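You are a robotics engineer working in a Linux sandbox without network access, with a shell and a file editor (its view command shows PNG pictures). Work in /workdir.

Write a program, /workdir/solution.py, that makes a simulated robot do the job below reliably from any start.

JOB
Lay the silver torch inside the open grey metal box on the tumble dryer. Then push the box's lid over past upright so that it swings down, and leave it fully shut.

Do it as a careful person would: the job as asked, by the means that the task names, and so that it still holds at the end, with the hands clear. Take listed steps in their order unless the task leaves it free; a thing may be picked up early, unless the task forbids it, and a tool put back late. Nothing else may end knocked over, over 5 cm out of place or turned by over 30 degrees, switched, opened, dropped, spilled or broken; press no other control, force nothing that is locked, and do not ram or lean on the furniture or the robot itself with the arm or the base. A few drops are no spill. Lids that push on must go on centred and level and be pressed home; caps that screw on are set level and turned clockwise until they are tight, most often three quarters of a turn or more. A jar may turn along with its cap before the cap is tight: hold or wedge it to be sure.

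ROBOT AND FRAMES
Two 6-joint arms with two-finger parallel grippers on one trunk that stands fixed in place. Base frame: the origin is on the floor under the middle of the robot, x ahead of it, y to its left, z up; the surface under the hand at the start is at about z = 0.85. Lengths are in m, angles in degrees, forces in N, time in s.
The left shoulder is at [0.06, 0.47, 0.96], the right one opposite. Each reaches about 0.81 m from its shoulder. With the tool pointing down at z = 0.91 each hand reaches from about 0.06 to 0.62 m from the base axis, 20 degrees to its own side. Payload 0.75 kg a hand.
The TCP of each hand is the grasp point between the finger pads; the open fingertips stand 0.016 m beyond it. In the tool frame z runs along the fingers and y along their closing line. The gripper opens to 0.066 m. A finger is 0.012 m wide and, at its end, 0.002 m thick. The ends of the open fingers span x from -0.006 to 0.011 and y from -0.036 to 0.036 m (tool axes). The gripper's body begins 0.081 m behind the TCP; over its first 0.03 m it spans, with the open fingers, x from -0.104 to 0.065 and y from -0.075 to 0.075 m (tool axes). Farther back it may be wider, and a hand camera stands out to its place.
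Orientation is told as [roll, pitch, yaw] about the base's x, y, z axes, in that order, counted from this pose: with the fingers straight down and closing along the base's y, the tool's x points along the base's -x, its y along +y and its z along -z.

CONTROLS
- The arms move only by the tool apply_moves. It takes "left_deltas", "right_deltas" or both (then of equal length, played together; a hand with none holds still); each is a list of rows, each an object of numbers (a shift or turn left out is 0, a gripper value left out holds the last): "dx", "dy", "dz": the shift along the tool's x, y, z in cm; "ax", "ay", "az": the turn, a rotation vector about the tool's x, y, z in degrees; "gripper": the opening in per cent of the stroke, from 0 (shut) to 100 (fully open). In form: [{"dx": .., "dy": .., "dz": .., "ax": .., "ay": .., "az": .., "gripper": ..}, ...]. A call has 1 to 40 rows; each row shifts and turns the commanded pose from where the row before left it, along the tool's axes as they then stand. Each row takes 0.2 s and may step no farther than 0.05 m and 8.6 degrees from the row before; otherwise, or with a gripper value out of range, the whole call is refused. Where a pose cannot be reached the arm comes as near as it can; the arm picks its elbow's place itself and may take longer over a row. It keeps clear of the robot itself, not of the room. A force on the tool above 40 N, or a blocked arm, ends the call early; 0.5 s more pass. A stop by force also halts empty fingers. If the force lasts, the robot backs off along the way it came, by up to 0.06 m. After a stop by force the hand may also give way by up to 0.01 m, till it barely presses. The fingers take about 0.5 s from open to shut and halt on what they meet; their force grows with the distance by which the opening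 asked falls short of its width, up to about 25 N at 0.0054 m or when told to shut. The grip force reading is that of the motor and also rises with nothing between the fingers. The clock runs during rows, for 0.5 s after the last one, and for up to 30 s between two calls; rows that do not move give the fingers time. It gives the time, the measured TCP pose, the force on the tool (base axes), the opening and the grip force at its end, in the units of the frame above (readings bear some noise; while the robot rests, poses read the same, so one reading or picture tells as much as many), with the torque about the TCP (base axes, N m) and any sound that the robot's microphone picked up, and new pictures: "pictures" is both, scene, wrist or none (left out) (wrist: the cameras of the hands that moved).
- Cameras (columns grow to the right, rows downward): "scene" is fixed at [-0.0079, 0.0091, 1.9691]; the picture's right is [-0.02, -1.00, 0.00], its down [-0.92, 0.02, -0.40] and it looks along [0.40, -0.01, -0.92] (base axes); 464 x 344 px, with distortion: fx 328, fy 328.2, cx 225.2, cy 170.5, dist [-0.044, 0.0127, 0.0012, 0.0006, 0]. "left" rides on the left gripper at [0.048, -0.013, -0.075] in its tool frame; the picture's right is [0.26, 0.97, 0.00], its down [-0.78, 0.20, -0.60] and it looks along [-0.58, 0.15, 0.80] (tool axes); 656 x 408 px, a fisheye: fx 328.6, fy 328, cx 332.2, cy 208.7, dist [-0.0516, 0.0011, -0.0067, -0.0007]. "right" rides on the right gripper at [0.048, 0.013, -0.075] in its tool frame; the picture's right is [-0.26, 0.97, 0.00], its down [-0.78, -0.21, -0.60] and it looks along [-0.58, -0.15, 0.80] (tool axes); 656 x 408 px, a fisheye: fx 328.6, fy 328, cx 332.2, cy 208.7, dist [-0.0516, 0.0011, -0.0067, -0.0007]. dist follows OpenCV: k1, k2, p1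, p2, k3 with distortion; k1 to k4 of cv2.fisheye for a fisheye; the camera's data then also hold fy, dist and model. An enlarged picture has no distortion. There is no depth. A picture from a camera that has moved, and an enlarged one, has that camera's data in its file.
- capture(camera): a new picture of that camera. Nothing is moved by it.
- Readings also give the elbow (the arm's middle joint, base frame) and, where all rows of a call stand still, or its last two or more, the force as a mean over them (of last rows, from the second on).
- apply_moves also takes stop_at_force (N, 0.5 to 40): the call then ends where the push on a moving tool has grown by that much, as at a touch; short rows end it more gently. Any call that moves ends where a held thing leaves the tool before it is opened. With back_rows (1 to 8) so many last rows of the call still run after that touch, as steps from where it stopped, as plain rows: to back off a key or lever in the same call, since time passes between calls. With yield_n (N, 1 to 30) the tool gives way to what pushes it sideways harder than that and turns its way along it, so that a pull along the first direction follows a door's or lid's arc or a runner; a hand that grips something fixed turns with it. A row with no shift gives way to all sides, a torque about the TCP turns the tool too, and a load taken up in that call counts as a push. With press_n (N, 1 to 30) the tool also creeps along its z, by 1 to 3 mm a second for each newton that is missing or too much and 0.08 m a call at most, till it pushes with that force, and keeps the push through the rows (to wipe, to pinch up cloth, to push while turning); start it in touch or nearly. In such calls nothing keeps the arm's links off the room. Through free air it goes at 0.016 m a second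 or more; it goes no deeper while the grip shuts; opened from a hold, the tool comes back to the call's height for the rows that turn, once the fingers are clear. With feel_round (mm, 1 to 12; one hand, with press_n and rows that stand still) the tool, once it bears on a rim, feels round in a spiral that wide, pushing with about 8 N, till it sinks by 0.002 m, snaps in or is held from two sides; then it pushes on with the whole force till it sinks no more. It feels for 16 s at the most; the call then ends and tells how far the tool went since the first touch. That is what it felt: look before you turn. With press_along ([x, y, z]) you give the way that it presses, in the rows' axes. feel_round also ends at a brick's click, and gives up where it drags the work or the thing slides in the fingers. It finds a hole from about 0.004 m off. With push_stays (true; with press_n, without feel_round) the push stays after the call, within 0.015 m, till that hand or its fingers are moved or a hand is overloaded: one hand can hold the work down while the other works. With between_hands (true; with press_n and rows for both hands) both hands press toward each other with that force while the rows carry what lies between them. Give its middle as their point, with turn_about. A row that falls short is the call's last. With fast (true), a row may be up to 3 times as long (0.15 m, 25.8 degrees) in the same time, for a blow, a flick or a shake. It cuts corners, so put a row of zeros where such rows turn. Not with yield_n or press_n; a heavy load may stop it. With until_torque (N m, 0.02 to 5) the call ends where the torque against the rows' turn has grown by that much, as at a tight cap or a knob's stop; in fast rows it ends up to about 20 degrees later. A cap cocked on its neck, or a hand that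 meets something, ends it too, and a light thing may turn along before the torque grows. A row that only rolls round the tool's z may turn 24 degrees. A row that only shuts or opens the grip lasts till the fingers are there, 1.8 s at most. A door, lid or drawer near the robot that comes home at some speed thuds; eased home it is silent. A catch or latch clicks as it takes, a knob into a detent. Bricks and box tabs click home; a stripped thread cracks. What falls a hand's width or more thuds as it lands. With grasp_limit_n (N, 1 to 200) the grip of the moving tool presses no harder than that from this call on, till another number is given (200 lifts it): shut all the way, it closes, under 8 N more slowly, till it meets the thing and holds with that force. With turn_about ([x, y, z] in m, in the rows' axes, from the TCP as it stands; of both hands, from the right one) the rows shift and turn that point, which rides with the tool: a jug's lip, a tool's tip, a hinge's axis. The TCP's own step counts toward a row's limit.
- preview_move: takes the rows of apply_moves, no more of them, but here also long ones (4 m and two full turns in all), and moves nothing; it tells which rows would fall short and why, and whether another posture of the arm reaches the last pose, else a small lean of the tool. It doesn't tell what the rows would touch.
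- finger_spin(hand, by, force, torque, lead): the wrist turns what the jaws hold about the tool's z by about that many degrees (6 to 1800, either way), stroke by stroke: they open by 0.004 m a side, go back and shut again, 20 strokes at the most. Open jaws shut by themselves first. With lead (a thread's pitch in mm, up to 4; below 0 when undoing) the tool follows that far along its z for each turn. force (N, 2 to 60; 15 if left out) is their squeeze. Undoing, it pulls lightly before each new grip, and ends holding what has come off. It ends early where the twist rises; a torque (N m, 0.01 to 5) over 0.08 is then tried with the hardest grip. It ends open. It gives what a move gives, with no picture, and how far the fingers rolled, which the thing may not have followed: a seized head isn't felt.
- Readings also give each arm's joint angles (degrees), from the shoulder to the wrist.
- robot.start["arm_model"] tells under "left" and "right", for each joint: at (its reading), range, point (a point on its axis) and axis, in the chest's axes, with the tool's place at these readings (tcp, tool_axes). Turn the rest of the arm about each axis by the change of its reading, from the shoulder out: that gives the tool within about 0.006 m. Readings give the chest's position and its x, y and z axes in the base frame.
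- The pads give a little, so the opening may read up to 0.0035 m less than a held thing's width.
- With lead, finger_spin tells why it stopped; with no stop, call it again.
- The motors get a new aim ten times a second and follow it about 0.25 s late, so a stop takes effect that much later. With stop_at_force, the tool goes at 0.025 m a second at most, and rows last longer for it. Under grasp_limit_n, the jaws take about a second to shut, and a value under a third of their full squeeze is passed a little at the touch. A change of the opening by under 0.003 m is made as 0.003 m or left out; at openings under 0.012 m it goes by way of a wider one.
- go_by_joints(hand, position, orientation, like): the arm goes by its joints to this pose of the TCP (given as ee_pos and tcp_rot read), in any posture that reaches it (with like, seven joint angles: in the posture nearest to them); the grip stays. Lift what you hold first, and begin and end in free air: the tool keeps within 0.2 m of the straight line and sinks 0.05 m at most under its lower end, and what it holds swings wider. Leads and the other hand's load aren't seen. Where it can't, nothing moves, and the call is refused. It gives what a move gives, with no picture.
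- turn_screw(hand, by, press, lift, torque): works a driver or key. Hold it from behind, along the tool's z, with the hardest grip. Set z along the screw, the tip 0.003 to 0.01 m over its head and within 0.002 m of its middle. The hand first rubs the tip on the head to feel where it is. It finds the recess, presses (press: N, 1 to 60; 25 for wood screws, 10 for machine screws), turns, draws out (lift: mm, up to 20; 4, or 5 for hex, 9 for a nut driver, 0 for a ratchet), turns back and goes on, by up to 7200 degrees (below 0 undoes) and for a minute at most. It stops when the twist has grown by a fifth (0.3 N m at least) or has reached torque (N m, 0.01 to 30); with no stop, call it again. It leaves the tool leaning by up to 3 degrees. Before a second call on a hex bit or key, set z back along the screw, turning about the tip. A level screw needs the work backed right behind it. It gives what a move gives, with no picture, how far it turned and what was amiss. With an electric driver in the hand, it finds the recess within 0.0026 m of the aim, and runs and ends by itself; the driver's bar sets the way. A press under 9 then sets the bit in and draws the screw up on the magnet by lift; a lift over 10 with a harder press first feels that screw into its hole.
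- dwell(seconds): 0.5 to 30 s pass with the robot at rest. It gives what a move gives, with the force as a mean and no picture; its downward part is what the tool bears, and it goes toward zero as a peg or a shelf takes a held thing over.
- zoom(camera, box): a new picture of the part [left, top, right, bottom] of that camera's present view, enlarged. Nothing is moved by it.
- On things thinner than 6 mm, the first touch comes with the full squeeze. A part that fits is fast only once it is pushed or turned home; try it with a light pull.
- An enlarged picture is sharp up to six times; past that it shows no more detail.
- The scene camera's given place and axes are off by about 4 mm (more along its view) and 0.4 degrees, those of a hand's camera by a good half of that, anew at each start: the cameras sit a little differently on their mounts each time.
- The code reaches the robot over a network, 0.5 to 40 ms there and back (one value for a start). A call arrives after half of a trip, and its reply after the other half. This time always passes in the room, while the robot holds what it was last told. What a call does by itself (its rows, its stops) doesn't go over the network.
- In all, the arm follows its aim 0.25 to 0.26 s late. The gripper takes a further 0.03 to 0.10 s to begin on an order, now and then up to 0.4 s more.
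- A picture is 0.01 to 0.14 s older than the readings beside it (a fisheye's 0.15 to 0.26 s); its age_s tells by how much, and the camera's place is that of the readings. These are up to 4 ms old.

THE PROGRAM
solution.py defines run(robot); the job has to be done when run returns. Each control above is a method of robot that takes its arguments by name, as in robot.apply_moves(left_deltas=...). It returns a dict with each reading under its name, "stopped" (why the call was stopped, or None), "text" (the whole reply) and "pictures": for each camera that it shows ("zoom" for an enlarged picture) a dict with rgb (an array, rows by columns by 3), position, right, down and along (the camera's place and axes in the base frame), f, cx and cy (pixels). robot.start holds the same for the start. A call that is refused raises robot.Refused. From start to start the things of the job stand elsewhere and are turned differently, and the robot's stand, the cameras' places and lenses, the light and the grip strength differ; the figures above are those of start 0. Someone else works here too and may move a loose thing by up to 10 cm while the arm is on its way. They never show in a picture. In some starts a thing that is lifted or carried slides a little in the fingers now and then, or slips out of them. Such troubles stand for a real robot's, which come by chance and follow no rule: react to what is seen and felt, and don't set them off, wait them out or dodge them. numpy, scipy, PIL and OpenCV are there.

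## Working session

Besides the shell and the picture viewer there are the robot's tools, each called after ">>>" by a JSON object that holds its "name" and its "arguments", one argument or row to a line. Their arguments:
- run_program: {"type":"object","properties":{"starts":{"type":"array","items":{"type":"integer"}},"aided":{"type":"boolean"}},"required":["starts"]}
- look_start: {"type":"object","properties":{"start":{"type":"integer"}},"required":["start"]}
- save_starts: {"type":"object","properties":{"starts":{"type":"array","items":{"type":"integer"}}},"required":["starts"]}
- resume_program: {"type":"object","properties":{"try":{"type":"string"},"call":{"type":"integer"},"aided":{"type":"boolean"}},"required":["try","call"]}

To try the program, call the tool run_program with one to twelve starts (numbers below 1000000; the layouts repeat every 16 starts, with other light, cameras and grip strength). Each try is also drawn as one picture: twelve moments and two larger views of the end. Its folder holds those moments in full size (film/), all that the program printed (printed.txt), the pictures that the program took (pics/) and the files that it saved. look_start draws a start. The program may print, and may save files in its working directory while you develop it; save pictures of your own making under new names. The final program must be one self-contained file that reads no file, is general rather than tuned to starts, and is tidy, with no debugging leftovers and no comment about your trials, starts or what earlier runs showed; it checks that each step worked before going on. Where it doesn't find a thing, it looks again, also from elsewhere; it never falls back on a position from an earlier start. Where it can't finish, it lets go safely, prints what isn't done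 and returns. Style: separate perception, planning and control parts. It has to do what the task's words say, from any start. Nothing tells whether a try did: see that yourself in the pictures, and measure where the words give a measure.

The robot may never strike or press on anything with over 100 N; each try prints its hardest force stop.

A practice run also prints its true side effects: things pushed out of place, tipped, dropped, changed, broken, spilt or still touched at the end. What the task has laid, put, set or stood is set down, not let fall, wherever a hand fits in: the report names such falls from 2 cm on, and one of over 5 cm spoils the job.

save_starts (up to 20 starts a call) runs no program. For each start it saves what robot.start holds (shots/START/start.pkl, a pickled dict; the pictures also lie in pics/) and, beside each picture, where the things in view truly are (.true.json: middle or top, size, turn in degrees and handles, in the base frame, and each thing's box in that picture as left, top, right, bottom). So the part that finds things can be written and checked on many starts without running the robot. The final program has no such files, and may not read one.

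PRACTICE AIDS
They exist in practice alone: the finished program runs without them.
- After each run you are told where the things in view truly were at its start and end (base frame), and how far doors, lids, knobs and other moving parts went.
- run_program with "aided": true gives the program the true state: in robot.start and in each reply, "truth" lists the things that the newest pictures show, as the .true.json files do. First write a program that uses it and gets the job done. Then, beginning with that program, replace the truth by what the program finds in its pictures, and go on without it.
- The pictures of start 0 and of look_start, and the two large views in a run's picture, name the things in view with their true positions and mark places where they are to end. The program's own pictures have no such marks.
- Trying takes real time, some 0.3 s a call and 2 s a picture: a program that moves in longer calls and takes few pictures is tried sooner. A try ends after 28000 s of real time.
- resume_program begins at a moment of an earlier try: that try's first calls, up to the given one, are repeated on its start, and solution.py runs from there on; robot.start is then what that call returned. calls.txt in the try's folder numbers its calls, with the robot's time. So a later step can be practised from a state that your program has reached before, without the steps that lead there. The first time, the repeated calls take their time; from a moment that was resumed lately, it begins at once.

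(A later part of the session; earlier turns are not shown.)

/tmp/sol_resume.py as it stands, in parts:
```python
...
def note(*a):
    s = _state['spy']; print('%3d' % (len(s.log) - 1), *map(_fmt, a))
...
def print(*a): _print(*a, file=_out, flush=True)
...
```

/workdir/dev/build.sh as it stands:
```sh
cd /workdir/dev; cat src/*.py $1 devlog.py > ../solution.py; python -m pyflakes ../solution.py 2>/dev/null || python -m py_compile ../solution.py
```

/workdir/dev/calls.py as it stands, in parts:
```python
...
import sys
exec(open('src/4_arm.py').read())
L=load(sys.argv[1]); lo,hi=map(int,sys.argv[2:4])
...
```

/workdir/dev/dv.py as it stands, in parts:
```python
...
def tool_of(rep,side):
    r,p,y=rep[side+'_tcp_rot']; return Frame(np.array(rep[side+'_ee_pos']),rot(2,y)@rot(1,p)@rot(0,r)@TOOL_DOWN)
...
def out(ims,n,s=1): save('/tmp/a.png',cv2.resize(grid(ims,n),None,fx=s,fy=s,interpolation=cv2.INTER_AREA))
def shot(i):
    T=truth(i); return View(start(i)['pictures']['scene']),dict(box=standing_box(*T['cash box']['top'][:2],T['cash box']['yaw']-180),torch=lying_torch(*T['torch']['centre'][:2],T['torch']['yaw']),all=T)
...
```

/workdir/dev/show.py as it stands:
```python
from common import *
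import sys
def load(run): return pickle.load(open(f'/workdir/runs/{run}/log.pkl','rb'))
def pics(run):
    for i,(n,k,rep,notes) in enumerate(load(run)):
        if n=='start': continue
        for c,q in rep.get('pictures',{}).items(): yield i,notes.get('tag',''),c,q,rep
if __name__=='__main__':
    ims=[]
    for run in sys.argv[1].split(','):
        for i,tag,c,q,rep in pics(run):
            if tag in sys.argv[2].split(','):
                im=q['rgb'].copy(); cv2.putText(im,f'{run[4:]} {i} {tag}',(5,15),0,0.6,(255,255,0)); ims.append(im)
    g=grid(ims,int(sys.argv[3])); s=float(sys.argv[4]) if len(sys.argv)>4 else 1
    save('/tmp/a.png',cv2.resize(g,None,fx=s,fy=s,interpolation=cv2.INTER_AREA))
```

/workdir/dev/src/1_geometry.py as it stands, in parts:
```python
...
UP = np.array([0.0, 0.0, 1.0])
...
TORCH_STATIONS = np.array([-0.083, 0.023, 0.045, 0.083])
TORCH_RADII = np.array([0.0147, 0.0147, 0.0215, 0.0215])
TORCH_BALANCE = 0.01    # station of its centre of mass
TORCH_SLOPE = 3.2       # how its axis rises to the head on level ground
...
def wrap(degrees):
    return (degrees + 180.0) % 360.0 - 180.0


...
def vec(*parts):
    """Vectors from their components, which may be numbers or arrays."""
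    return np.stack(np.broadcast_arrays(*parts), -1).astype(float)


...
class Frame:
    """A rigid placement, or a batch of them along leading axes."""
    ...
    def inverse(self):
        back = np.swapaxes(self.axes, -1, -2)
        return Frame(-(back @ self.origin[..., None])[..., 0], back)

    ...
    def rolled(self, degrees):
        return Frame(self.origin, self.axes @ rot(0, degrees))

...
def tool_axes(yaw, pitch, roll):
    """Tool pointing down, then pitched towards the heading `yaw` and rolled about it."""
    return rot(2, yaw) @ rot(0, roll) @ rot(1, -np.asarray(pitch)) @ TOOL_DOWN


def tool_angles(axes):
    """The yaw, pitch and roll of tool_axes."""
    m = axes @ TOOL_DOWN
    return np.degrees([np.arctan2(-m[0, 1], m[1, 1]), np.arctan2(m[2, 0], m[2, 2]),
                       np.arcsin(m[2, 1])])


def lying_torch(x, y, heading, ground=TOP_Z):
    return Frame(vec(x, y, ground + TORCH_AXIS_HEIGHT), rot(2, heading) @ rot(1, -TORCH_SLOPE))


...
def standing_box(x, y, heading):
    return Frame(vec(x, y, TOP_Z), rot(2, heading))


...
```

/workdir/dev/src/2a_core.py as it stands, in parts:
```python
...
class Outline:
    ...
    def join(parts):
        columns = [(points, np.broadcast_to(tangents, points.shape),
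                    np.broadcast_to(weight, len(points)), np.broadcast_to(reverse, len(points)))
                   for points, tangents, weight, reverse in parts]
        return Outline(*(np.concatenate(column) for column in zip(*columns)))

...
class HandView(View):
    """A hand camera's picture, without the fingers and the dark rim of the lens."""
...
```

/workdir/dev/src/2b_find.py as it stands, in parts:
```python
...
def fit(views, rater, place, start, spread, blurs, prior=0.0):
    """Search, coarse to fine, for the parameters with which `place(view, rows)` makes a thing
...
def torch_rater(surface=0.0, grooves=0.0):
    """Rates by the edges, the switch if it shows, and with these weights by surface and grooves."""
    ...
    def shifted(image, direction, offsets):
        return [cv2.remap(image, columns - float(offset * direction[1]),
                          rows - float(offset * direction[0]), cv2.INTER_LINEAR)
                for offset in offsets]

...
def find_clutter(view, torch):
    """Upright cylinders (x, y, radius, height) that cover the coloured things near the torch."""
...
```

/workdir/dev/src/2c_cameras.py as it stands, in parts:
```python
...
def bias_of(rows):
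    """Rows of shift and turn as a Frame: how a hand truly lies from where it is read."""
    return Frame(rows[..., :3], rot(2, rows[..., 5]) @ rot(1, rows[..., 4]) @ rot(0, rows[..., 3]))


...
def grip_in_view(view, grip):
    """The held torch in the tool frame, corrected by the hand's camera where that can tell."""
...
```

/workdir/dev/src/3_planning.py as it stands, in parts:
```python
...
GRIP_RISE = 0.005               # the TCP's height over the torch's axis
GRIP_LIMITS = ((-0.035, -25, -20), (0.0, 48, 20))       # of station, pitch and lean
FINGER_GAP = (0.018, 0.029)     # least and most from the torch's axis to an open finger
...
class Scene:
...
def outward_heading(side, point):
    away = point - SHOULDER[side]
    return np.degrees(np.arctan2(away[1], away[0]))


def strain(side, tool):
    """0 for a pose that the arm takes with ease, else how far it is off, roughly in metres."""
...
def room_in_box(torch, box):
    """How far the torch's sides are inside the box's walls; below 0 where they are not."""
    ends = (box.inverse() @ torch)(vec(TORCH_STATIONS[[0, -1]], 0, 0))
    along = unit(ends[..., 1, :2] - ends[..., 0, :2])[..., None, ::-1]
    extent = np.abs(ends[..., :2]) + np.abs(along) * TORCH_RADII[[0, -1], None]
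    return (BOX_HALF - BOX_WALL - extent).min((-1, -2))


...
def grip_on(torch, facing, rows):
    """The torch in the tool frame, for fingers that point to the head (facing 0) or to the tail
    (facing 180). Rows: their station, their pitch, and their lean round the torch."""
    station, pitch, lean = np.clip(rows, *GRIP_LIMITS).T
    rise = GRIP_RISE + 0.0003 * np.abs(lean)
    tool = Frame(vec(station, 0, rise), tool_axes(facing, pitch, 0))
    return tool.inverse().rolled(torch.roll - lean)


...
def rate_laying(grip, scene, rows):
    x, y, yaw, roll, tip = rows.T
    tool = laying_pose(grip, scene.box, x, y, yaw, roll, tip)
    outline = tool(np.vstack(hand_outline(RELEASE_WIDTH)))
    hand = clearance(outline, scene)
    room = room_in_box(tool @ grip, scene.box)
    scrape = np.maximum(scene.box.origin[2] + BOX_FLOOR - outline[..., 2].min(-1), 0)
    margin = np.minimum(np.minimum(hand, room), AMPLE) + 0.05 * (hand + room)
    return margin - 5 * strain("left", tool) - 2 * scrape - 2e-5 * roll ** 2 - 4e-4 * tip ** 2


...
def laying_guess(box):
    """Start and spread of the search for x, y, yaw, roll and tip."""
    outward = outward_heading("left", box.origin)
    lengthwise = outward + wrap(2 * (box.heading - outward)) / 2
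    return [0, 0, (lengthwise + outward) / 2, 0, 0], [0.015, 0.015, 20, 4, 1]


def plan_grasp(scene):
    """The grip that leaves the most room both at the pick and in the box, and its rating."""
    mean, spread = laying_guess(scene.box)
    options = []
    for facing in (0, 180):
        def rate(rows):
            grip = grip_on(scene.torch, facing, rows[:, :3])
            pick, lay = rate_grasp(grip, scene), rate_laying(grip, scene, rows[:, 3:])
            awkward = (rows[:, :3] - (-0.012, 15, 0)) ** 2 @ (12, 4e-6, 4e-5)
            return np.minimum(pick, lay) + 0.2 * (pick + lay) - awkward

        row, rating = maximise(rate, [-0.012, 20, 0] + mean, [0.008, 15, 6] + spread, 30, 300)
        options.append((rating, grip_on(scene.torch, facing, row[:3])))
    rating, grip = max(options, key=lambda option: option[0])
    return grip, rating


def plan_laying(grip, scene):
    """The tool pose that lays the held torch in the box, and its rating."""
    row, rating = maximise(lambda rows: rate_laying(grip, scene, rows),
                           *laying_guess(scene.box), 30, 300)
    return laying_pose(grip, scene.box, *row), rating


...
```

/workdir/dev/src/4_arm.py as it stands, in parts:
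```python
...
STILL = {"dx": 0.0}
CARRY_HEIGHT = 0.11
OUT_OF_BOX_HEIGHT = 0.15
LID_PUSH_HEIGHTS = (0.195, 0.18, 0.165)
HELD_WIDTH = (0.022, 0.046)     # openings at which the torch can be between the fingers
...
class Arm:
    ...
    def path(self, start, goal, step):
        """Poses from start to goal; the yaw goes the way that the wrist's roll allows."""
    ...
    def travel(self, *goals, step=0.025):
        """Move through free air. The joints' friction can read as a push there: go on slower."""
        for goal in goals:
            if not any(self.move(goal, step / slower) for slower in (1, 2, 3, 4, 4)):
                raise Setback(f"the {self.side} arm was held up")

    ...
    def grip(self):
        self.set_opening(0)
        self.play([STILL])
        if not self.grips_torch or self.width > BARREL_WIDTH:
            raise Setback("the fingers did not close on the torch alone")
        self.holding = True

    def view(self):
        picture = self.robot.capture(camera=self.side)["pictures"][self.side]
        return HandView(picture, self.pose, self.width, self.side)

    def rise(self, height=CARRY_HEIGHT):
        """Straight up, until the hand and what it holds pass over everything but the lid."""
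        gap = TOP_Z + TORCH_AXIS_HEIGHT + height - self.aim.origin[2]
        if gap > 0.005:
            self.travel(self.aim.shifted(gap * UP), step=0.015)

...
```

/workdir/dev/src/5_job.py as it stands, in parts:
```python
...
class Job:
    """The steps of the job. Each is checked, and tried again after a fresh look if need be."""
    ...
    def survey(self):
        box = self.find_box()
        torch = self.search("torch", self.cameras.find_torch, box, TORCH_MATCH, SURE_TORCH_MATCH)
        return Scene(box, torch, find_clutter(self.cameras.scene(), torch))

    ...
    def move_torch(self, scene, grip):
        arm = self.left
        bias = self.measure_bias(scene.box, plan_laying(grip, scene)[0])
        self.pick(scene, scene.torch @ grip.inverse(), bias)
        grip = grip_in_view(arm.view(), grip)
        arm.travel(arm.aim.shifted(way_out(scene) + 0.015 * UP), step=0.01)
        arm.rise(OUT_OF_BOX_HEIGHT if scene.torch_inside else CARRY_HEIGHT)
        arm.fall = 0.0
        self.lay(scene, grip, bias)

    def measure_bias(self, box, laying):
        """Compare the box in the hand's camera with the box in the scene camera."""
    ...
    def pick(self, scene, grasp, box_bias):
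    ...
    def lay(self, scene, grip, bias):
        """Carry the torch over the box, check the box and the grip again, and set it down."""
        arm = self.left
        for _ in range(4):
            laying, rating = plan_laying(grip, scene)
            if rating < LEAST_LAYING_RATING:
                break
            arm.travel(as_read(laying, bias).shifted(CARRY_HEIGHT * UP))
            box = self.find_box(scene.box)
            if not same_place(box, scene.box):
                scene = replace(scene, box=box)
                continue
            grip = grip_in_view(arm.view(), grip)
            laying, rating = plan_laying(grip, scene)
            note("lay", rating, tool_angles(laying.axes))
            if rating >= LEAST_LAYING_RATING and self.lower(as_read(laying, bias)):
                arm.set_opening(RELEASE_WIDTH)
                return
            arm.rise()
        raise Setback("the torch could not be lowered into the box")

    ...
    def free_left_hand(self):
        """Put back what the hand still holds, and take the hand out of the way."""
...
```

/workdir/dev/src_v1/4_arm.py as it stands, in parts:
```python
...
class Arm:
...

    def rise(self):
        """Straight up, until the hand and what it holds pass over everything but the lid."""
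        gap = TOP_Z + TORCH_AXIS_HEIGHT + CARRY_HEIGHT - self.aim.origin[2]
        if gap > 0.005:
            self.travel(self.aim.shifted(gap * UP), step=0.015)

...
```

```bash
cd /workdir; cut -c1-140 runs/019_start1008/out.txt; cat dev/dv.py
```

```text
      TRUE 0 torch [0.375, 0.19, 0.872, 84.0, 0.0]
      TRUE 0 cash box [0.445, -0.059, 0.854, 180.0, 0.0]
  2 box 0.362 [0.446 -0.063 -0.191]
  4 torch 1.2 [0.376 0.185 84.1] -18 0.869 at [0.367 0.201 0.869]
  5 plan 0.0352 [84.1 24.6 -0.0] 1
 10 bias 0.407 [1.5 -4.3 4.4 2.1 -1.9 -1.6]
 13 box 0.353 [0.446 -0.063 -0.162]
 15 by hand 7 0.938 True [5.2 -0.1 2.3 0.7 -0.1 -2.4 2.6]
 17 by hand 7 0.877 True [5.2 -1.5 2.7 0.9 0.2 -2.5 1.1]
 20 grasp [1.3 -1.3 -1.2] 3.32 0.058
 23 gripped [1.2 -0.7 -1.5] 0.0284 25.4
 24 by hand 6 0.699 True [1.3 -0.9 2.5 4.1 0.6 1.4]
      TRUE 25 torch [0.373, 0.195, 0.875, 84.0, 2.0]
      TRUE 26 torch [0.374, 0.193, 0.961, 85.0, 12.0]
      TRUE 27 torch [0.448, -0.075, 0.968, -22.0, 19.0]
 29 box 0.273 [0.446 -0.063 -0.197]
 30 by hand 6 0.583 False [0.972 -0.047 -4.2 1.1 20.2 4.3]
 30 lay 0.0176 [-22.4 44.0 4.9]
      TRUE 31 torch [0.468, -0.074, 0.979, -21.0, 8.0]
      TRUE 32 torch [0.467, -0.074, 0.932, -22.0, 8.0]
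      TRUE 33 torch [0.467, -0.075, 0.912, -22.0, 8.0]
      TRUE 34 torch [0.467, -0.076, 0.896, -22.0, 8.0]
      TRUE 35 torch [0.467, -0.075, 0.889, -22.0, 8.0]
      TRUE 36 torch [0.467, -0.075, 0.881, -22.0, 8.0]
      TRUE 37 torch [0.468, -0.077, 0.879, -22.0, 7.0]
      TRUE 38 torch [0.468, -0.077, 0.877, -22.0, 6.0]
      TRUE 40 torch [0.47, -0.079, 0.877, -22.0, 5.0]
 40 down -18 17.4 0.0278
      TRUE 41 torch [0.47, -0.079, 0.876, -23.0, 0.0]
      TRUE 45 cash box [0.447, -0.063, 0.854, 180.0, 0.0]
 46 box 0.349 [0.448 -0.067 -0.587]
 48 torch 0.399 [0.266 0.260 -89.8] -166 0.869 at [0.388 0.216 0.869]
 49 torch 1.39 [0.470 -0.082 -22.7] -13.2 0.873 at [0.504 -0.100 0.869]
 54 open lid 0.341
 56 box 0.344 [0.448 -0.067 -0.556]
   ! 59 115.5 None ['heard: click'] ['move', '<genexpr>', 'travel', 'push_lid']
 64 open lid 0.174
The torch is in the box and the lid is shut.
from common import *
from show import load,pics
import time,glob
for f in sorted(glob.glob('/workdir/dev/src/[123]*.py')): exec(open(f).read())
def note(*a): pass
def tool_of(rep,side):
    r,p,y=rep[side+'_tcp_rot']; return Frame(np.array(rep[side+'_ee_pos']),rot(2,y)@rot(1,p)@rot(0,r)@TOOL_DOWN)
def views(run):
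    last=None; T={}
    for i,(n,k,rep,notes) in enumerate(load(run)):
        if 'left_ee_pos' in rep: last=rep
        for x in rep.get('truth',[]):
            if x['name']=='torch': T['torch']=lying_torch(*x['centre'][:2],x['yaw'],ground=x['centre'][2]-0.022); T['tt']=x
            if x['name']=='cash box' and 'top' in x: T['box']=standing_box(*x['top'][:2],x['yaw']-180)
            if x['name']=='cash box lid': T['lid']=x['now']
        for c,q in rep.get('pictures',{}).items():
            if n=='start' and c!='scene': continue
            v=HandView(q,tool_of(last,c),last[c+'_grip_width']) if c in('left','right') else View(q)
            v.rep=last
            yield notes.get('tag',n),v,dict(T)
def paint(v,items,txt=''):
    im=v.rgb.copy(); im[~v.usable]=im[~v.usable]//2+np.array([0,0,60],np.uint8)
    for pts,col in items:
        for u in v.project(pts): cv2.circle(im,(int(round(u[0])),int(round(u[1]))),1,col,-1)
    cv2.putText(im,txt,(5,15),0,0.55,(255,255,0),2); return im
def out(ims,n,s=1): save('/tmp/a.png',cv2.resize(grid(ims,n),None,fx=s,fy=s,interpolation=cv2.INTER_AREA))
def shot(i):
    T=truth(i); return View(start(i)['pictures']['scene']),dict(box=standing_box(*T['cash box']['top'][:2],T['cash box']['yaw']-180),torch=lying_torch(*T['torch']['centre'][:2],T['torch']['yaw']),all=T)
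SHOTS=list(range(16))+list(range(100,140))+[307]+list(range(400,439))
R5=[f'005_start{s}' for s in (16,18,20,22,25,29,30,31)]
def err(r,f): return '(%d,%d,%d)'%(*(1000*(r[:2]-f.origin[:2])),wrap(r[2]-f.heading))
def middle(v,z=0.87):
    p=v.picture; h,w=v.rgb.shape[:2]; d=v.camera.axes@np.array([(w/2-p['cx'])/p['f'],(h/2-p['cy'])/p['f'],1])
    return v.camera.origin+d*(z-v.camera.origin[2])/d[2]
```

```bash
cd /workdir/dev; cat > t37.py <<'E'
from dv import *
import os,re
for r in sorted(os.listdir('../runs')):
    if not os.path.exists(f'../runs/{r}/log.pkl') or r<'008': continue
    L=load(r); T=None; held=False; ev=None
    for i,(n,k,rep,notes) in enumerate(L):
        for x in rep.get('truth',[]):
            if x['name']=='torch': T=x
        if 'left_grip_width' not in rep or T is None: continue
        h=0.022<rep['left_grip_width']<0.04 and rep['left_finger_force']>8
        if h and not held: ev=dict(i=i,t0=T['tilt'],F=rep['left_finger_force'],tl=[],T=T,tool=tool_of(rep,'left'),pic=None)
        if h and T['centre'][2]>0.92: ev['tl'].append(T['tilt'])
        if held and not h and ev['tl'] and ev['t0']<3:
            # station by the hand camera
            j=next((j for j in range(ev['i'],i) if 'left' in L[j][2].get('pictures',{})),None)
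            if j is None: held=h; continue
            last=[L[m][2] for m in range(j) if 'left_ee_pos' in L[m][2]][-1]
            v=HandView(L[j][2]['pictures']['left'],tool_of(last,'left'),last['left_grip_width'])
            yaw,pitch,_=tool_angles(v.tool.axes); facing=0 if abs(wrap(yaw-ev['T']['yaw']))<90 else 180
            tor=lying_torch(0,0,0).rolled(-18)
            g=grip_on(tor,facing,np.array([-0.012,pitch+(-3.2 if facing==0 else 3.2),0]))
            row,m=fit([v],torch_rater(grooves=0.5),lambda _,rows:v.tool@g@bias_of(rows),np.zeros(6),(0.015,0.002,0.005,12,7,2),(16,8,4,2.5),0.003)
            tcp=(g@bias_of(row)).inverse()
            z=tcp.axes[:,2]; contact=tcp.origin[0]-tcp.origin[2]*z[0]/z[2]
            print(r,'F %.0f'%ev['F'],'facing',facing,'pitch %.0f'%pitch,'tcp st %.0f h %.0f contact %.0f'%(1000*tcp.origin[0],1000*tcp.origin[2],1000*contact),'m %.2f'%m,'tilt',ev['tl'][0],max(ev['tl']),flush=True)
        held=h
E
python t37.py 2>&1 | sort -k4,5 -k12n | cut -c1-120
```

```text
009_start205 F 32 facing 0 pitch 17 tcp st -7 h 2 contact -6 m 0.93 tilt 1 7
010_start304 F 31 facing 0 pitch 24 tcp st -13 h 2 contact -12 m 0.69 tilt 42 42
013_start301 F 33 facing 0 pitch 17 tcp st -10 h 2 contact -9 m 0.79 tilt 2 2
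016_start413 F 33 facing 0 pitch 18 tcp st -10 h 2 contact -10 m 0.77 tilt 2 2
017_start408 F 28 facing 0 pitch 38 tcp st -12 h 2 contact -10 m 0.27 tilt 5 23
017_start409 F 33 facing 0 pitch 27 tcp st -11 h 2 contact -11 m 0.58 tilt 2 2
019_start1008 F 25 facing 0 pitch 24 tcp st -14 h 2 contact -13 m 0.70 tilt 12 19
009_start209 F 33 facing 0 pitch 17 tcp st -11 h 3 contact -10 m 0.91 tilt 2 8
016_start409 F 33 facing 0 pitch 27 tcp st -12 h 3 contact -11 m 0.61 tilt 2 2
017_start413 F 33 facing 0 pitch 18 tcp st -10 h 3 contact -10 m 0.77 tilt 3 3
009_start206 F 33 facing 0 pitch 31 tcp st -14 h 4 contact -12 m 0.66 tilt 3 12
009_start210 F 29 facing 0 pitch 23 tcp st -15 h 4 contact -13 m 0.59 tilt 3 10
013_start307 F 21 facing 0 pitch 22 tcp st -10 h 4 contact -9 m 0.80 tilt 2 3
013_start310 F 33 facing 0 pitch 24 tcp st -8 h 4 contact -7 m 0.75 tilt 3 18
016_start412 F 32 facing 0 pitch 19 tcp st -12 h 4 contact -11 m 0.66 tilt 1 1
017_start401 F 33 facing 0 pitch 32 tcp st -23 h 4 contact -21 m 0.70 tilt 35 39
009_start204 F 32 facing 0 pitch 20 tcp st -18 h 5 contact -16 m 0.65 tilt 13 13
009_start208 F 23 facing 0 pitch 20 tcp st -11 h 5 contact -9 m 0.66 tilt 1 1
009_start213 F 26 facing 0 pitch 23 tcp st -18 h 5 contact -17 m 0.59 tilt 3 9
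010_start310 F 33 facing 0 pitch 25 tcp st -13 h 5 contact -11 m 0.77 tilt 18 18
016_start435 F 33 facing 0 pitch 22 tcp st -12 h 5 contact -11 m 0.79 tilt 3 3
010_start302 F 30 facing 0 pitch 49 tcp st -5 h 6 contact 1 m 0.38 tilt 2 2
013_start208 F 22 facing 0 pitch 20 tcp st -13 h 6 contact -11 m 0.76 tilt 2 6
014_start208 F 23 facing 0 pitch 25 tcp st -15 h 7 contact -11 m 0.59 tilt 2 12
016_start424 F 20 facing 0 pitch 40 tcp st -7 h 7 contact -1 m 0.77 tilt 3 3
017_start401 F 33 facing 0 pitch 18 tcp st -13 h 7 contact -11 m 0.87 tilt 3 3
010_start306 F 32 facing 0 pitch 24 tcp st -13 h 8 contact -10 m 0.76 tilt 3 3
017_start408 F 28 facing 0 pitch 41 tcp st -14 h 8 contact -8 m 0.74 tilt 3 3
009_start211 F 33 facing 0 pitch 28 tcp st -22 h 9 contact -18 m 0.67 tilt 3 8
016_start406 F 33 facing 0 pitch 46 tcp st -9 h 9 contact -0 m 0.56 tilt 2 2
010_start309 F 25 facing 0 pitch 25 tcp st -30 h 10 contact -27 m 0.60 tilt 2 2
010_start303 F 33 facing 180 pitch 45 tcp st -37 h -13 contact -29 m 0.58 tilt 2 2
017_start411 F 33 facing 180 pitch 45 tcp st -39 h -12 contact -34 m 0.61 tilt 6 9
016_start427 F 31 facing 180 pitch 44 tcp st -7 h -4 contact -5 m 0.55 tilt 2 2
017_start427 F 31 facing 180 pitch 44 tcp st -5 h -3 contact -3 m 0.52 tilt 2 2
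009_start215 F 26 facing 180 pitch 7 tcp st -16 h -1 contact -15 m 0.75 tilt 2 5
009_start212 F 31 facing 180 pitch 30 tcp st -11 h 3 contact -13 m 0.63 tilt 10 19
010_start311 F 33 facing 180 pitch 8 tcp st -16 h 3 contact -16 m 0.78 tilt 3 3
016_start420 F 29 facing 180 pitch 28 tcp st -9 h 6 contact -14 m 0.77 tilt 3 3
017_start404 F 28 facing 180 pitch 29 tcp st -6 h 6 contact -10 m 0.77 tilt 3 3
010_start308 F 20 facing 180 pitch 29 tcp st -10 h 7 contact -15 m 0.72 tilt 21 21
017_start411 F 33 facing 180 pitch 44 tcp st -3 h 9 contact -10 m 0.53 tilt 2 2
016_start430 F 33 facing 180 pitch 30 tcp st -9 h 10 contact -16 m 0.79 tilt 2 14
016_start430 F 34 facing 180 pitch 26 tcp st 0 h 12 contact -7 m 0.83 tilt 3 3
017_start414 F 33 facing 180 pitch 26 tcp st -10 h 15 contact -19 m 0.84 tilt 1 1
016_start403 F 30 facing 180 pitch 8 tcp st -5 h 16 contact -10 m 0.59 tilt 2 2
017_start415 F 33 facing 180 pitch 45 tcp st -30 h 21 contact -49 m 0.51 tilt 2 2
```

```bash
cd /workdir/dev; cat > comhook.py <<'E'

def _do(self):
    global GRIP_LIMITS, BARREL_WIDTH
    BARREL_WIDTH = 0.045
    arm, bias = self.left, None
    for st in (-0.002, 0.004, 0.010, 0.016):
        GRIP_LIMITS = ((st, 10, -1), (st, 20, 1))
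        scene = self.survey(); grip, _ = plan_grasp(scene)
        bias = bias or self.measure_bias(scene.box, plan_laying(grip, scene)[0])
        self.pick(scene, scene.torch @ grip.inverse(), bias)
        g = grip_in_view(arm.view(), grip)
        def tell(what, g):
            tcp = g.inverse(); z = tcp.axes[:, 2]
            note(what, st, 'contact %.1f' % (1000 * (tcp.origin[0] - tcp.origin[2] * z[0] / z[2])), 'rise %.1f' % np.degrees(np.arcsin((arm.pose @ g).axes[2, 0])), arm.width, arm.reply['left_finger_force'])
        tell('GRIP', g)
        arm.travel(arm.aim.shifted(0.05 * UP), step=0.01)
        for F in (200, 10, 6, 4):
            arm.reply = arm.robot.apply_moves(left_deltas=[{'gripper': 0}] + [STILL] * 8, grasp_limit_n=F)
            g = grip_in_view(arm.view(), g); tell('F %d' % F, g)
        arm.reply = arm.robot.apply_moves(left_deltas=[{'gripper': 0}] + [STILL] * 3, grasp_limit_n=200)
        arm.holding = False
        for h in (0.03, 0.015, 0.005, 0): arm.travel(self.pick_pose.shifted(h * UP), step=0.008)
        self.free_left_hand()
Job.do = _do
E
bash build.sh comhook.py
```

```text
(no output)
```

>>> {"name": "run_program", "arguments": {
  "starts": [1005],
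  "aided": true
}}

```text
start 1005: the program ran to its end; ended at 343 s after 155 calls; force stops 0; side effects: none; picture: runs/020_start1005/film.png
truly, at the start (base frame, m): torch middle [0.407, 0.235, 0.872], turned 14.0 degrees; cash box top [0.495, 0.041, 0.854], turned 180.0 degrees; cash box lid middle [0.495, -0.089, 0.984], turned to 105.0 degrees (shut 0.0, open 105.0); washing machine program dial middle [0.346, -0.445, 0.776], turned to -0.0 degrees (shut 0.0, open 315.0); tumble dryer water tank middle [0.408, 0.398, 0.768], slid to 0.0 (shut 0.0, open 0.2); clothes peg middle [0.598, 0.398, 0.855], turned -45.0 degrees; peg jaw middle [0.605, 0.4, 0.855], turned to -0.0 degrees (shut 0.0, open 14.0)
truly, at the end (base frame, m): torch middle [0.403, 0.235, 0.872], turned 12.0 degrees; cash box top [0.495, 0.041, 0.854], turned 180.0 degrees; cash box lid middle [0.495, -0.089, 0.984], turned to 105.0 degrees (shut 0.0, open 105.0); washing machine program dial middle [0.346, -0.445, 0.776], turned to -0.0 degrees (shut 0.0, open 315.0); tumble dryer water tank middle [0.408, 0.398, 0.768], slid to 0.0 (shut 0.0, open 0.2); clothes peg middle [0.598, 0.398, 0.855], turned -45.0 degrees; peg jaw middle [0.605, 0.4, 0.855], turned to -0.0 degrees (shut 0.0, open 14.0)
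truly, parts that move: cash box lid turns from 0 (shut) to 105 (open) degrees: 105 at the start, 105 to 105 on the way, 105 at the end; washing machine program dial turns from 0 (shut) to 315 (open) degrees: -0 at the start, -0 to -0 on the way, -0 at the end; tumble dryer water tank slides from 0 (shut) to 200 (open) mm: 0 at the start, 0 to 0 on the way, 0 at the end; peg jaw turns from 0 (shut) to 14 (open) degrees: -0 at the start, -0 to -0 on the way, -0 at the end; tumble dryer power button slides from 0 (shut) to 2 (open) mm: -0 at the start, -0 to -0 on the way, -0 at the end; tumble dryer program dial turns from 0 (shut) to 315 (open) degrees: -0 at the start, -0 to -0 on the way, -0 at the end; tumble dryer start button slides from 0 (shut) to 2 (open) mm: -0 at the start, -0 to -0 on the way, -0 at the end; peg jaw turns from 0 (shut) to 14 (open) degrees: -0 at the start, -0 to -0 on the way, -0 at the end
```

```bash
cd /workdir; grep -E "GRIP|F [0-9]|TRUE.*torch|gripped" runs/020_start1005/out.txt | cut -c1-110
```

```text
      TRUE 0 torch [0.407, 0.235, 0.872, 14.0, 0.0]
 23 gripped [0.410 0.383 0.033] 0.0291 32.8
 24 GRIP -0.002 contact -1.7 rise 1.8 0.0291 32.8
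      TRUE 25 torch [0.403, 0.238, 0.904, 15.0, 3.0]
 27 F 200 -0.002 contact 1.6 rise 0.3 0.0291 33.1
      TRUE 28 torch [0.405, 0.237, 0.906, 15.0, 7.0]
 29 F 10 -0.002 contact 1.1 rise -4.3 0.0295 11.3
      TRUE 30 torch [0.405, 0.237, 0.906, 16.0, 28.0]
 31 F 6 -0.002 contact 3.4 rise -16.7 0.0294 6
 33 F 4 -0.002 contact -0.3 rise -26.6 0.0293 6.2
      TRUE 34 torch [0.407, 0.236, 0.908, 16.0, 30.0]
      TRUE 35 torch [0.409, 0.234, 0.902, 14.0, 25.0]
      TRUE 36 torch [0.408, 0.233, 0.888, 13.0, 17.0]
      TRUE 37 torch [0.408, 0.232, 0.879, 13.0, 16.0]
      TRUE 38 torch [0.408, 0.232, 0.875, 14.0, 16.0]
      TRUE 39 torch [0.404, 0.238, 0.872, 14.0, 0.0]
 61 gripped [2.3 1.0 0.2] 0.0285 32.9
 62 GRIP 0.004 contact 7.2 rise 1.7 0.0285 32.9
      TRUE 63 torch [0.4, 0.239, 0.903, 15.0, 2.0]
      TRUE 64 torch [0.4, 0.238, 0.905, 15.0, 2.0]
 65 F 200 0.004 contact 4.9 rise -0.5 0.0285 32.6
      TRUE 66 torch [0.402, 0.238, 0.906, 16.0, 15.0]
 67 F 10 0.004 contact 5.1 rise -13.2 0.0289 10.6
 69 F 6 0.004 contact 0.3 rise -11.3 0.029 6.4
      TRUE 70 torch [0.402, 0.238, 0.908, 15.0, 16.0]
 71 F 4 0.004 contact 0.4 rise -12.2 0.0291 3.7
      TRUE 73 torch [0.405, 0.236, 0.902, 15.0, 15.0]
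      TRUE 74 torch [0.405, 0.236, 0.889, 15.0, 14.0]
      TRUE 75 torch [0.405, 0.236, 0.88, 15.0, 7.0]
      TRUE 76 torch [0.405, 0.236, 0.876, 14.0, 4.0]
      TRUE 77 torch [0.404, 0.236, 0.872, 13.0, 0.0]
 99 gripped [2.1 1.5 -0.5] 0.0276 33.2
100 GRIP 0.01 contact 13.6 rise 2.4 0.0276 33.2
      TRUE 101 torch [0.399, 0.237, 0.902, 13.0, 3.0]
      TRUE 103 torch [0.4, 0.237, 0.904, 13.0, 2.0]
103 F 200 0.01 contact 12.3 rise -0.5 0.0276 32.5
      TRUE 104 torch [0.401, 0.237, 0.906, 13.0, 2.0]
105 F 10 0.01 contact 14.5 rise -3.1 0.0279 11.3
      TRUE 106 torch [0.403, 0.237, 0.909, 14.0, 16.0]
107 F 6 0.01 contact 13.8 rise -15.3 0.0279 7.5
109 F 4 0.01 contact 14.1 rise -14.9 0.0281 4.2
      TRUE 111 torch [0.405, 0.235, 0.903, 13.0, 15.0]
      TRUE 112 torch [0.406, 0.235, 0.891, 13.0, 14.0]
      TRUE 113 torch [0.405, 0.235, 0.882, 13.0, 9.0]
      TRUE 114 torch [0.405, 0.235, 0.876, 13.0, 4.0]
      TRUE 115 torch [0.402, 0.235, 0.872, 12.0, 0.0]
136 gripped [2.9 0.9 2.1] 0.0289 33.3
137 GRIP 0.016 contact 11.7 rise 2.9 0.0289 33.3
      TRUE 138 torch [0.398, 0.237, 0.9, 12.0, 3.0]
140 F 200 0.016 contact 11.3 rise 1.2 0.0289 32.4
      TRUE 141 torch [0.399, 0.236, 0.903, 12.0, 2.0]
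142 F 10 0.016 contact 11.7 rise 0.8 0.0293 11.1
144 F 6 0.016 contact 11.7 rise 0.9 0.0296 7.5
      TRUE 145 torch [0.4, 0.236, 0.905, 12.0, 3.0]
146 F 4 0.016 contact 11.8 rise 1.1 0.0298 3.7
      TRUE 148 torch [0.402, 0.234, 0.898, 12.0, 1.0]
      TRUE 149 torch [0.402, 0.235, 0.888, 12.0, 1.0]
      TRUE 150 torch [0.402, 0.235, 0.876, 12.0, 1.0]
      TRUE 151 torch [0.403, 0.235, 0.872, 12.0, 1.0]
```

```bash
cd /workdir/dev && cp src/3_planning.py /tmp/plan_old.py && python - <<'E'
def sub(path, pairs):
    s = open(path).read()
    for a, b in pairs:
        assert s.count(a) == 1, (path, a, s.count(a))
        s = s.replace(a, b)
    open(path, 'w').write(s)
sub('src/1_geometry.py', [("TORCH_BALANCE = 0.01    # station", "TORCH_BALANCE = 0.016   # station")])
sub('src/3_planning.py', [
("GRIP_LIMITS = ((-0.035, -25, -20), (0.0, 48, 20))       # of station, pitch and lean",
 "GRIP_LIMITS = ((0.001, -25, -20), (0.02, 48, 20))       # of setback, pitch and lean"),
('''    (facing 180). Rows: their station, their pitch, and their lean round the torch."""
    station, pitch, lean = np.clip(rows, *GRIP_LIMITS).T
    rise = GRIP_RISE + 0.0003 * np.abs(lean)
    tool = Frame(vec(station, 0, rise), tool_axes(facing, pitch, 0))
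''', '''    (facing 180). Rows: their gap to the flare of the head, their pitch, and their lean round
    the torch. The torch balances near the flare; held farther back, it sinks head first."""
    gap, pitch, lean = np.clip(rows, *GRIP_LIMITS).T
    slant, rise = np.tan(np.radians(pitch)), GRIP_RISE + 0.0003 * np.abs(lean)
    finger_edge, forward = (0.013, -1) if facing else (0.009, 1)
    on_axis = TORCH_STATIONS[1] - gap - finger_edge * np.hypot(1, slant) - 0.004 * np.abs(slant)
    tool = Frame(vec(on_axis - forward * rise * slant, 0, rise), tool_axes(facing, pitch, 0))
'''),
("(rows[:, :3] - (-0.012, 15, 0)) ** 2 @ (12, 4e-6, 4e-5)", "(rows[:, :3] - (0, 15, 0)) ** 2 @ (60, 4e-6, 4e-5)"),
("[-0.012, 20, 0] + mean, [0.008, 15, 6] + spread", "[0.003, 20, 0] + mean, [0.005, 15, 6] + spread"),
])
s=open('src/3_planning.py').read().replace("# of setback, pitch and lean","# of gap, pitch and lean"); open('src/3_planning.py','w').write(s)
sub('src/4_arm.py', [
("""CARRY_HEIGHT = 0.11
OUT_OF_BOX_HEIGHT = 0.15
""", """CARRY_HEIGHT = 0.14             # even a hanging torch then clears the box's wall
"""),
("""    def rise(self, height=CARRY_HEIGHT):""", """    def rise(self):"""),
("TORCH_AXIS_HEIGHT + height - self.aim", "TORCH_AXIS_HEIGHT + CARRY_HEIGHT - self.aim"),
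])
sub('src/5_job.py', [("arm.rise(OUT_OF_BOX_HEIGHT if scene.torch_inside else CARRY_HEIGHT)", "arm.rise()")])
E
cat > t38.py <<'E'
from dv import *
import dv
old=dict(vars(dv)); exec(open('/tmp/plan_old.py').read(),old)
def tell(ns,scene):
    g,r=ns['plan_grasp'](scene); tool=scene.torch@g.inverse(); tcp=g.inverse(); z=tcp.axes[:,2]
    lay,rl=ns['plan_laying'](g,scene)
    return 'r %5.1f grasp %5.1f lay %5.1f contact %5.1f ang %s'%(1000*r,1000*ns['rate_grasp'](g,scene),1000*rl,1000*(tcp.origin[0]-tcp.origin[2]*z[0]/z[2]),np.round(tool_angles(tool.axes)).astype(int))
for i in range(16):
    v,T=shot(i); tor=T['torch'].rolled(-18); sc=Scene(T['box'],tor,find_clutter(v,tor))
    print(i,tell(old,sc),'|',tell(vars(dv),sc),flush=True)
box=standing_box(0.545,-0.059,0); tor=lying_torch(0.526,-0.113,-179,0.854).rolled(100)
print(tell(old,Scene(box,tor,[])),'|',tell(vars(dv),Scene(box,tor,[])))
E
python t38.py
```

```text
0 r  35.3 grasp  25.0 lay  27.2 contact -10.5 ang [84 24  0] | r  35.1 grasp  25.0 lay  27.1 contact  10.3 ang [84 27  0]
1 r  35.7 grasp  25.0 lay  28.4 contact -10.7 ang [-139   18    0] | r  35.7 grasp  25.0 lay  28.4 contact   7.3 ang [41 13  0]
2 r  35.6 grasp  25.0 lay  28.1 contact -10.6 ang [-110   21    0] | r  35.5 grasp  25.0 lay  27.4 contact  11.4 ang [-110   20    0]
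3 r  35.7 grasp  25.0 lay  28.4 contact -10.7 ang [68 18  0] | r  35.7 grasp  25.0 lay  28.4 contact   7.5 ang [-112   12    0]
4 r  26.6 grasp  20.4 lay  20.4 contact -18.3 ang [-120   33    2] | r  26.4 grasp  20.9 lay  20.9 contact   1.4 ang [-120   37    3]
5 r  35.3 grasp  25.0 lay  27.2 contact -10.5 ang [-80  24   0] | r  35.1 grasp  25.0 lay  27.1 contact  10.3 ang [-80  27   0]
6 r  31.6 grasp  25.0 lay  22.6 contact -11.5 ang [36 27 -2] | r  33.3 grasp  25.0 lay  25.0 contact   8.0 ang [36 39  0]
7 r  35.7 grasp  25.0 lay  28.4 contact -13.3 ang [20 12  0] | r  35.7 grasp  25.0 lay  28.4 contact   7.5 ang [20 12  0]
8 r  28.4 grasp  25.0 lay  21.9 contact  -3.0 ang [-129   44    1] | r  29.6 grasp  25.0 lay  22.3 contact   7.5 ang [-129   41   -1]
9 r  35.3 grasp  25.0 lay  27.2 contact -10.5 ang [-87  24   0] | r  35.1 grasp  25.0 lay  27.1 contact  10.3 ang [-87  27   0]
10 r  35.3 grasp  25.0 lay  27.2 contact -10.5 ang [-68  24   0] | r  35.1 grasp  25.0 lay  27.1 contact  10.3 ang [-68  27   0]
11 r  14.6 grasp  14.8 lay  14.8 contact  -5.7 ang [-6 45  0] | r  14.2 grasp  24.4 lay  10.1 contact   2.7 ang [-6 34  5]
12 r  35.5 grasp  25.0 lay  27.9 contact -10.6 ang [-43  22   0] | r  35.4 grasp  25.0 lay  27.3 contact  11.3 ang [-43  21   0]
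13 r  35.7 grasp  25.0 lay  28.4 contact -10.7 ang [14 18  0] | r  35.7 grasp  25.0 lay  28.4 contact   7.5 ang [-166   12    0]
14 r  14.1 grasp  20.0 lay  20.0 contact -19.3 ang [-163   30   18] | r  14.5 grasp  16.7 lay  16.7 contact  10.8 ang [ 17  25 -15]
15 r  14.6 grasp  14.8 lay  14.8 contact  -5.7 ang [-4 45  0] | r  14.2 grasp  24.4 lay  10.1 contact   2.7 ang [-4 34  5]
r -343.3 grasp -270.3 lay  15.4 contact -12.2 ang [  2  45 -20] | r -306.0 grasp -240.5 lay  14.3 contact  -1.9 ang [  2  45 -20]
```

```bash
cd /workdir/dev && python - <<'E'
p='src/3_planning.py'; s=open(p).read()
a="""    for facing in (0, 180):
        def rate(rows):
"""
b="""    for facing, liking in ((0, 0.001), (180, 0.0)):
        def rate(rows):
"""
assert a in s; s=s.replace(a,b)
a="            return np.minimum(pick, lay) + 0.2 * (pick + lay) - awkward\n"
assert a in s; s=s.replace(a,a.replace("- awkward","+ liking - awkward"))
open(p,'w').write(s)
E
cat > t39.py <<'E'
from dv import *
import dv,sys
R=dict(vars(dv)); exec(open('src/3_planning.py').read().replace('strain("left"','strain("right"').replace('outward_heading("left"','outward_heading("right"'),R)
rng=np.random.default_rng(int(sys.argv[1]))
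boxes=sorted({tuple(np.round(shot(i)[1]['box'].origin[:2],3)) for i in range(16)}); print([(b,sum(tuple(np.round(shot(i)[1]['box'].origin[:2],3))==b for i in range(16))) for b in boxes])
for b in boxes[int(sys.argv[1])::2]:
    box=standing_box(*b,0); out=[]
    while len(out)<14:
        t=lying_torch(b[0]+rng.uniform(-.04,.04),b[1]+rng.uniform(-.065,.065),rng.normal(-10,20)+180*rng.integers(2),0.854).rolled(-18)
        if room_in_box(t,box)<0: continue
        sc=Scene(box,t,[]); l=plan_grasp(sc)[1]; r=R['plan_grasp'](sc)[1] if l<-0.02 else np.nan
        out.append('(y%d h%d L%d R%.0f)'%(1000*(t.origin[1]-b[1]),wrap(2*t.heading)/2,1000*l,1000*r) if l<-0.02 else '.')
    print(b,' '.join(out),flush=True)
E
python t39.py 0 > /tmp/o0 & python t39.py 1 > /tmp/o1; wait; cat /tmp/o0; tail -n +2 /tmp/o1
```

```text
[((np.float64(0.445), np.float64(-0.059)), 4), ((np.float64(0.445), np.float64(-0.009)), 1), ((np.float64(0.445), np.float64(0.041)), 1), ((np.float64(0.495), np.float64(-0.059)), 2), ((np.float64(0.495), np.float64(-0.009)), 1), ((np.float64(0.495), np.float64(0.041)), 1), ((np.float64(0.544), np.float64(-0.014)), 1), ((np.float64(0.545), np.float64(-0.059)), 2), ((np.float64(0.545), np.float64(-0.009)), 1), ((np.float64(0.545), np.float64(0.041)), 1), ((np.float64(0.545), np.float64(0.091)), 1)]
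(np.float64(0.445), np.float64(-0.059)) . . . . . . . . . . . . (y-9 h26 L-74 R27) .
(np.float64(0.445), np.float64(0.041)) . . . . . . . . . . . . . .
(np.float64(0.495), np.float64(-0.009)) . . . . . . . . . . . . . .
(np.float64(0.544), np.float64(-0.014)) . (y-52 h-7 L-22 R-12) . (y-49 h2 L-40 R-9) . . . . . . . (y-47 h-2 L-22 R-9) (y-20 h30 L-456 R-11) (y11 h19 L-65 R21)
(np.float64(0.545), np.float64(-0.009)) . . (y-14 h13 L-90 R-0) . . . . (y11 h32 L-187 R20) (y-27 h11 L-40 R-6) . . . . .
(np.float64(0.545), np.float64(0.091)) . . . . . . . . . . . . . .
(np.float64(0.445), np.float64(-0.009)) . . . . . . . . . . . . . .
(np.float64(0.495), np.float64(-0.059)) . (y-56 h3 L-265 R-15) . . . . . . . . (y11 h20 L-58 R34) (y-6 h40 L-269 R24) . .
(np.float64(0.495), np.float64(0.041)) . . . . . . . . . . . . . .
(np.float64(0.545), np.float64(-0.059)) . (y-44 h-8 L-178 R-5) . . . (y13 h2 L-24 R29) . . . (y-14 h7 L-53 R23) (y-10 h-22 L-50 R22) . (y-43 h-4 L-93 R1) (y7 h25 L-341 R32)
(np.float64(0.545), np.float64(0.041)) . . . . . . . . . . . . . .
```

```bash
cd /workdir/dev && bash build.sh && echo built
```

```text
built
```

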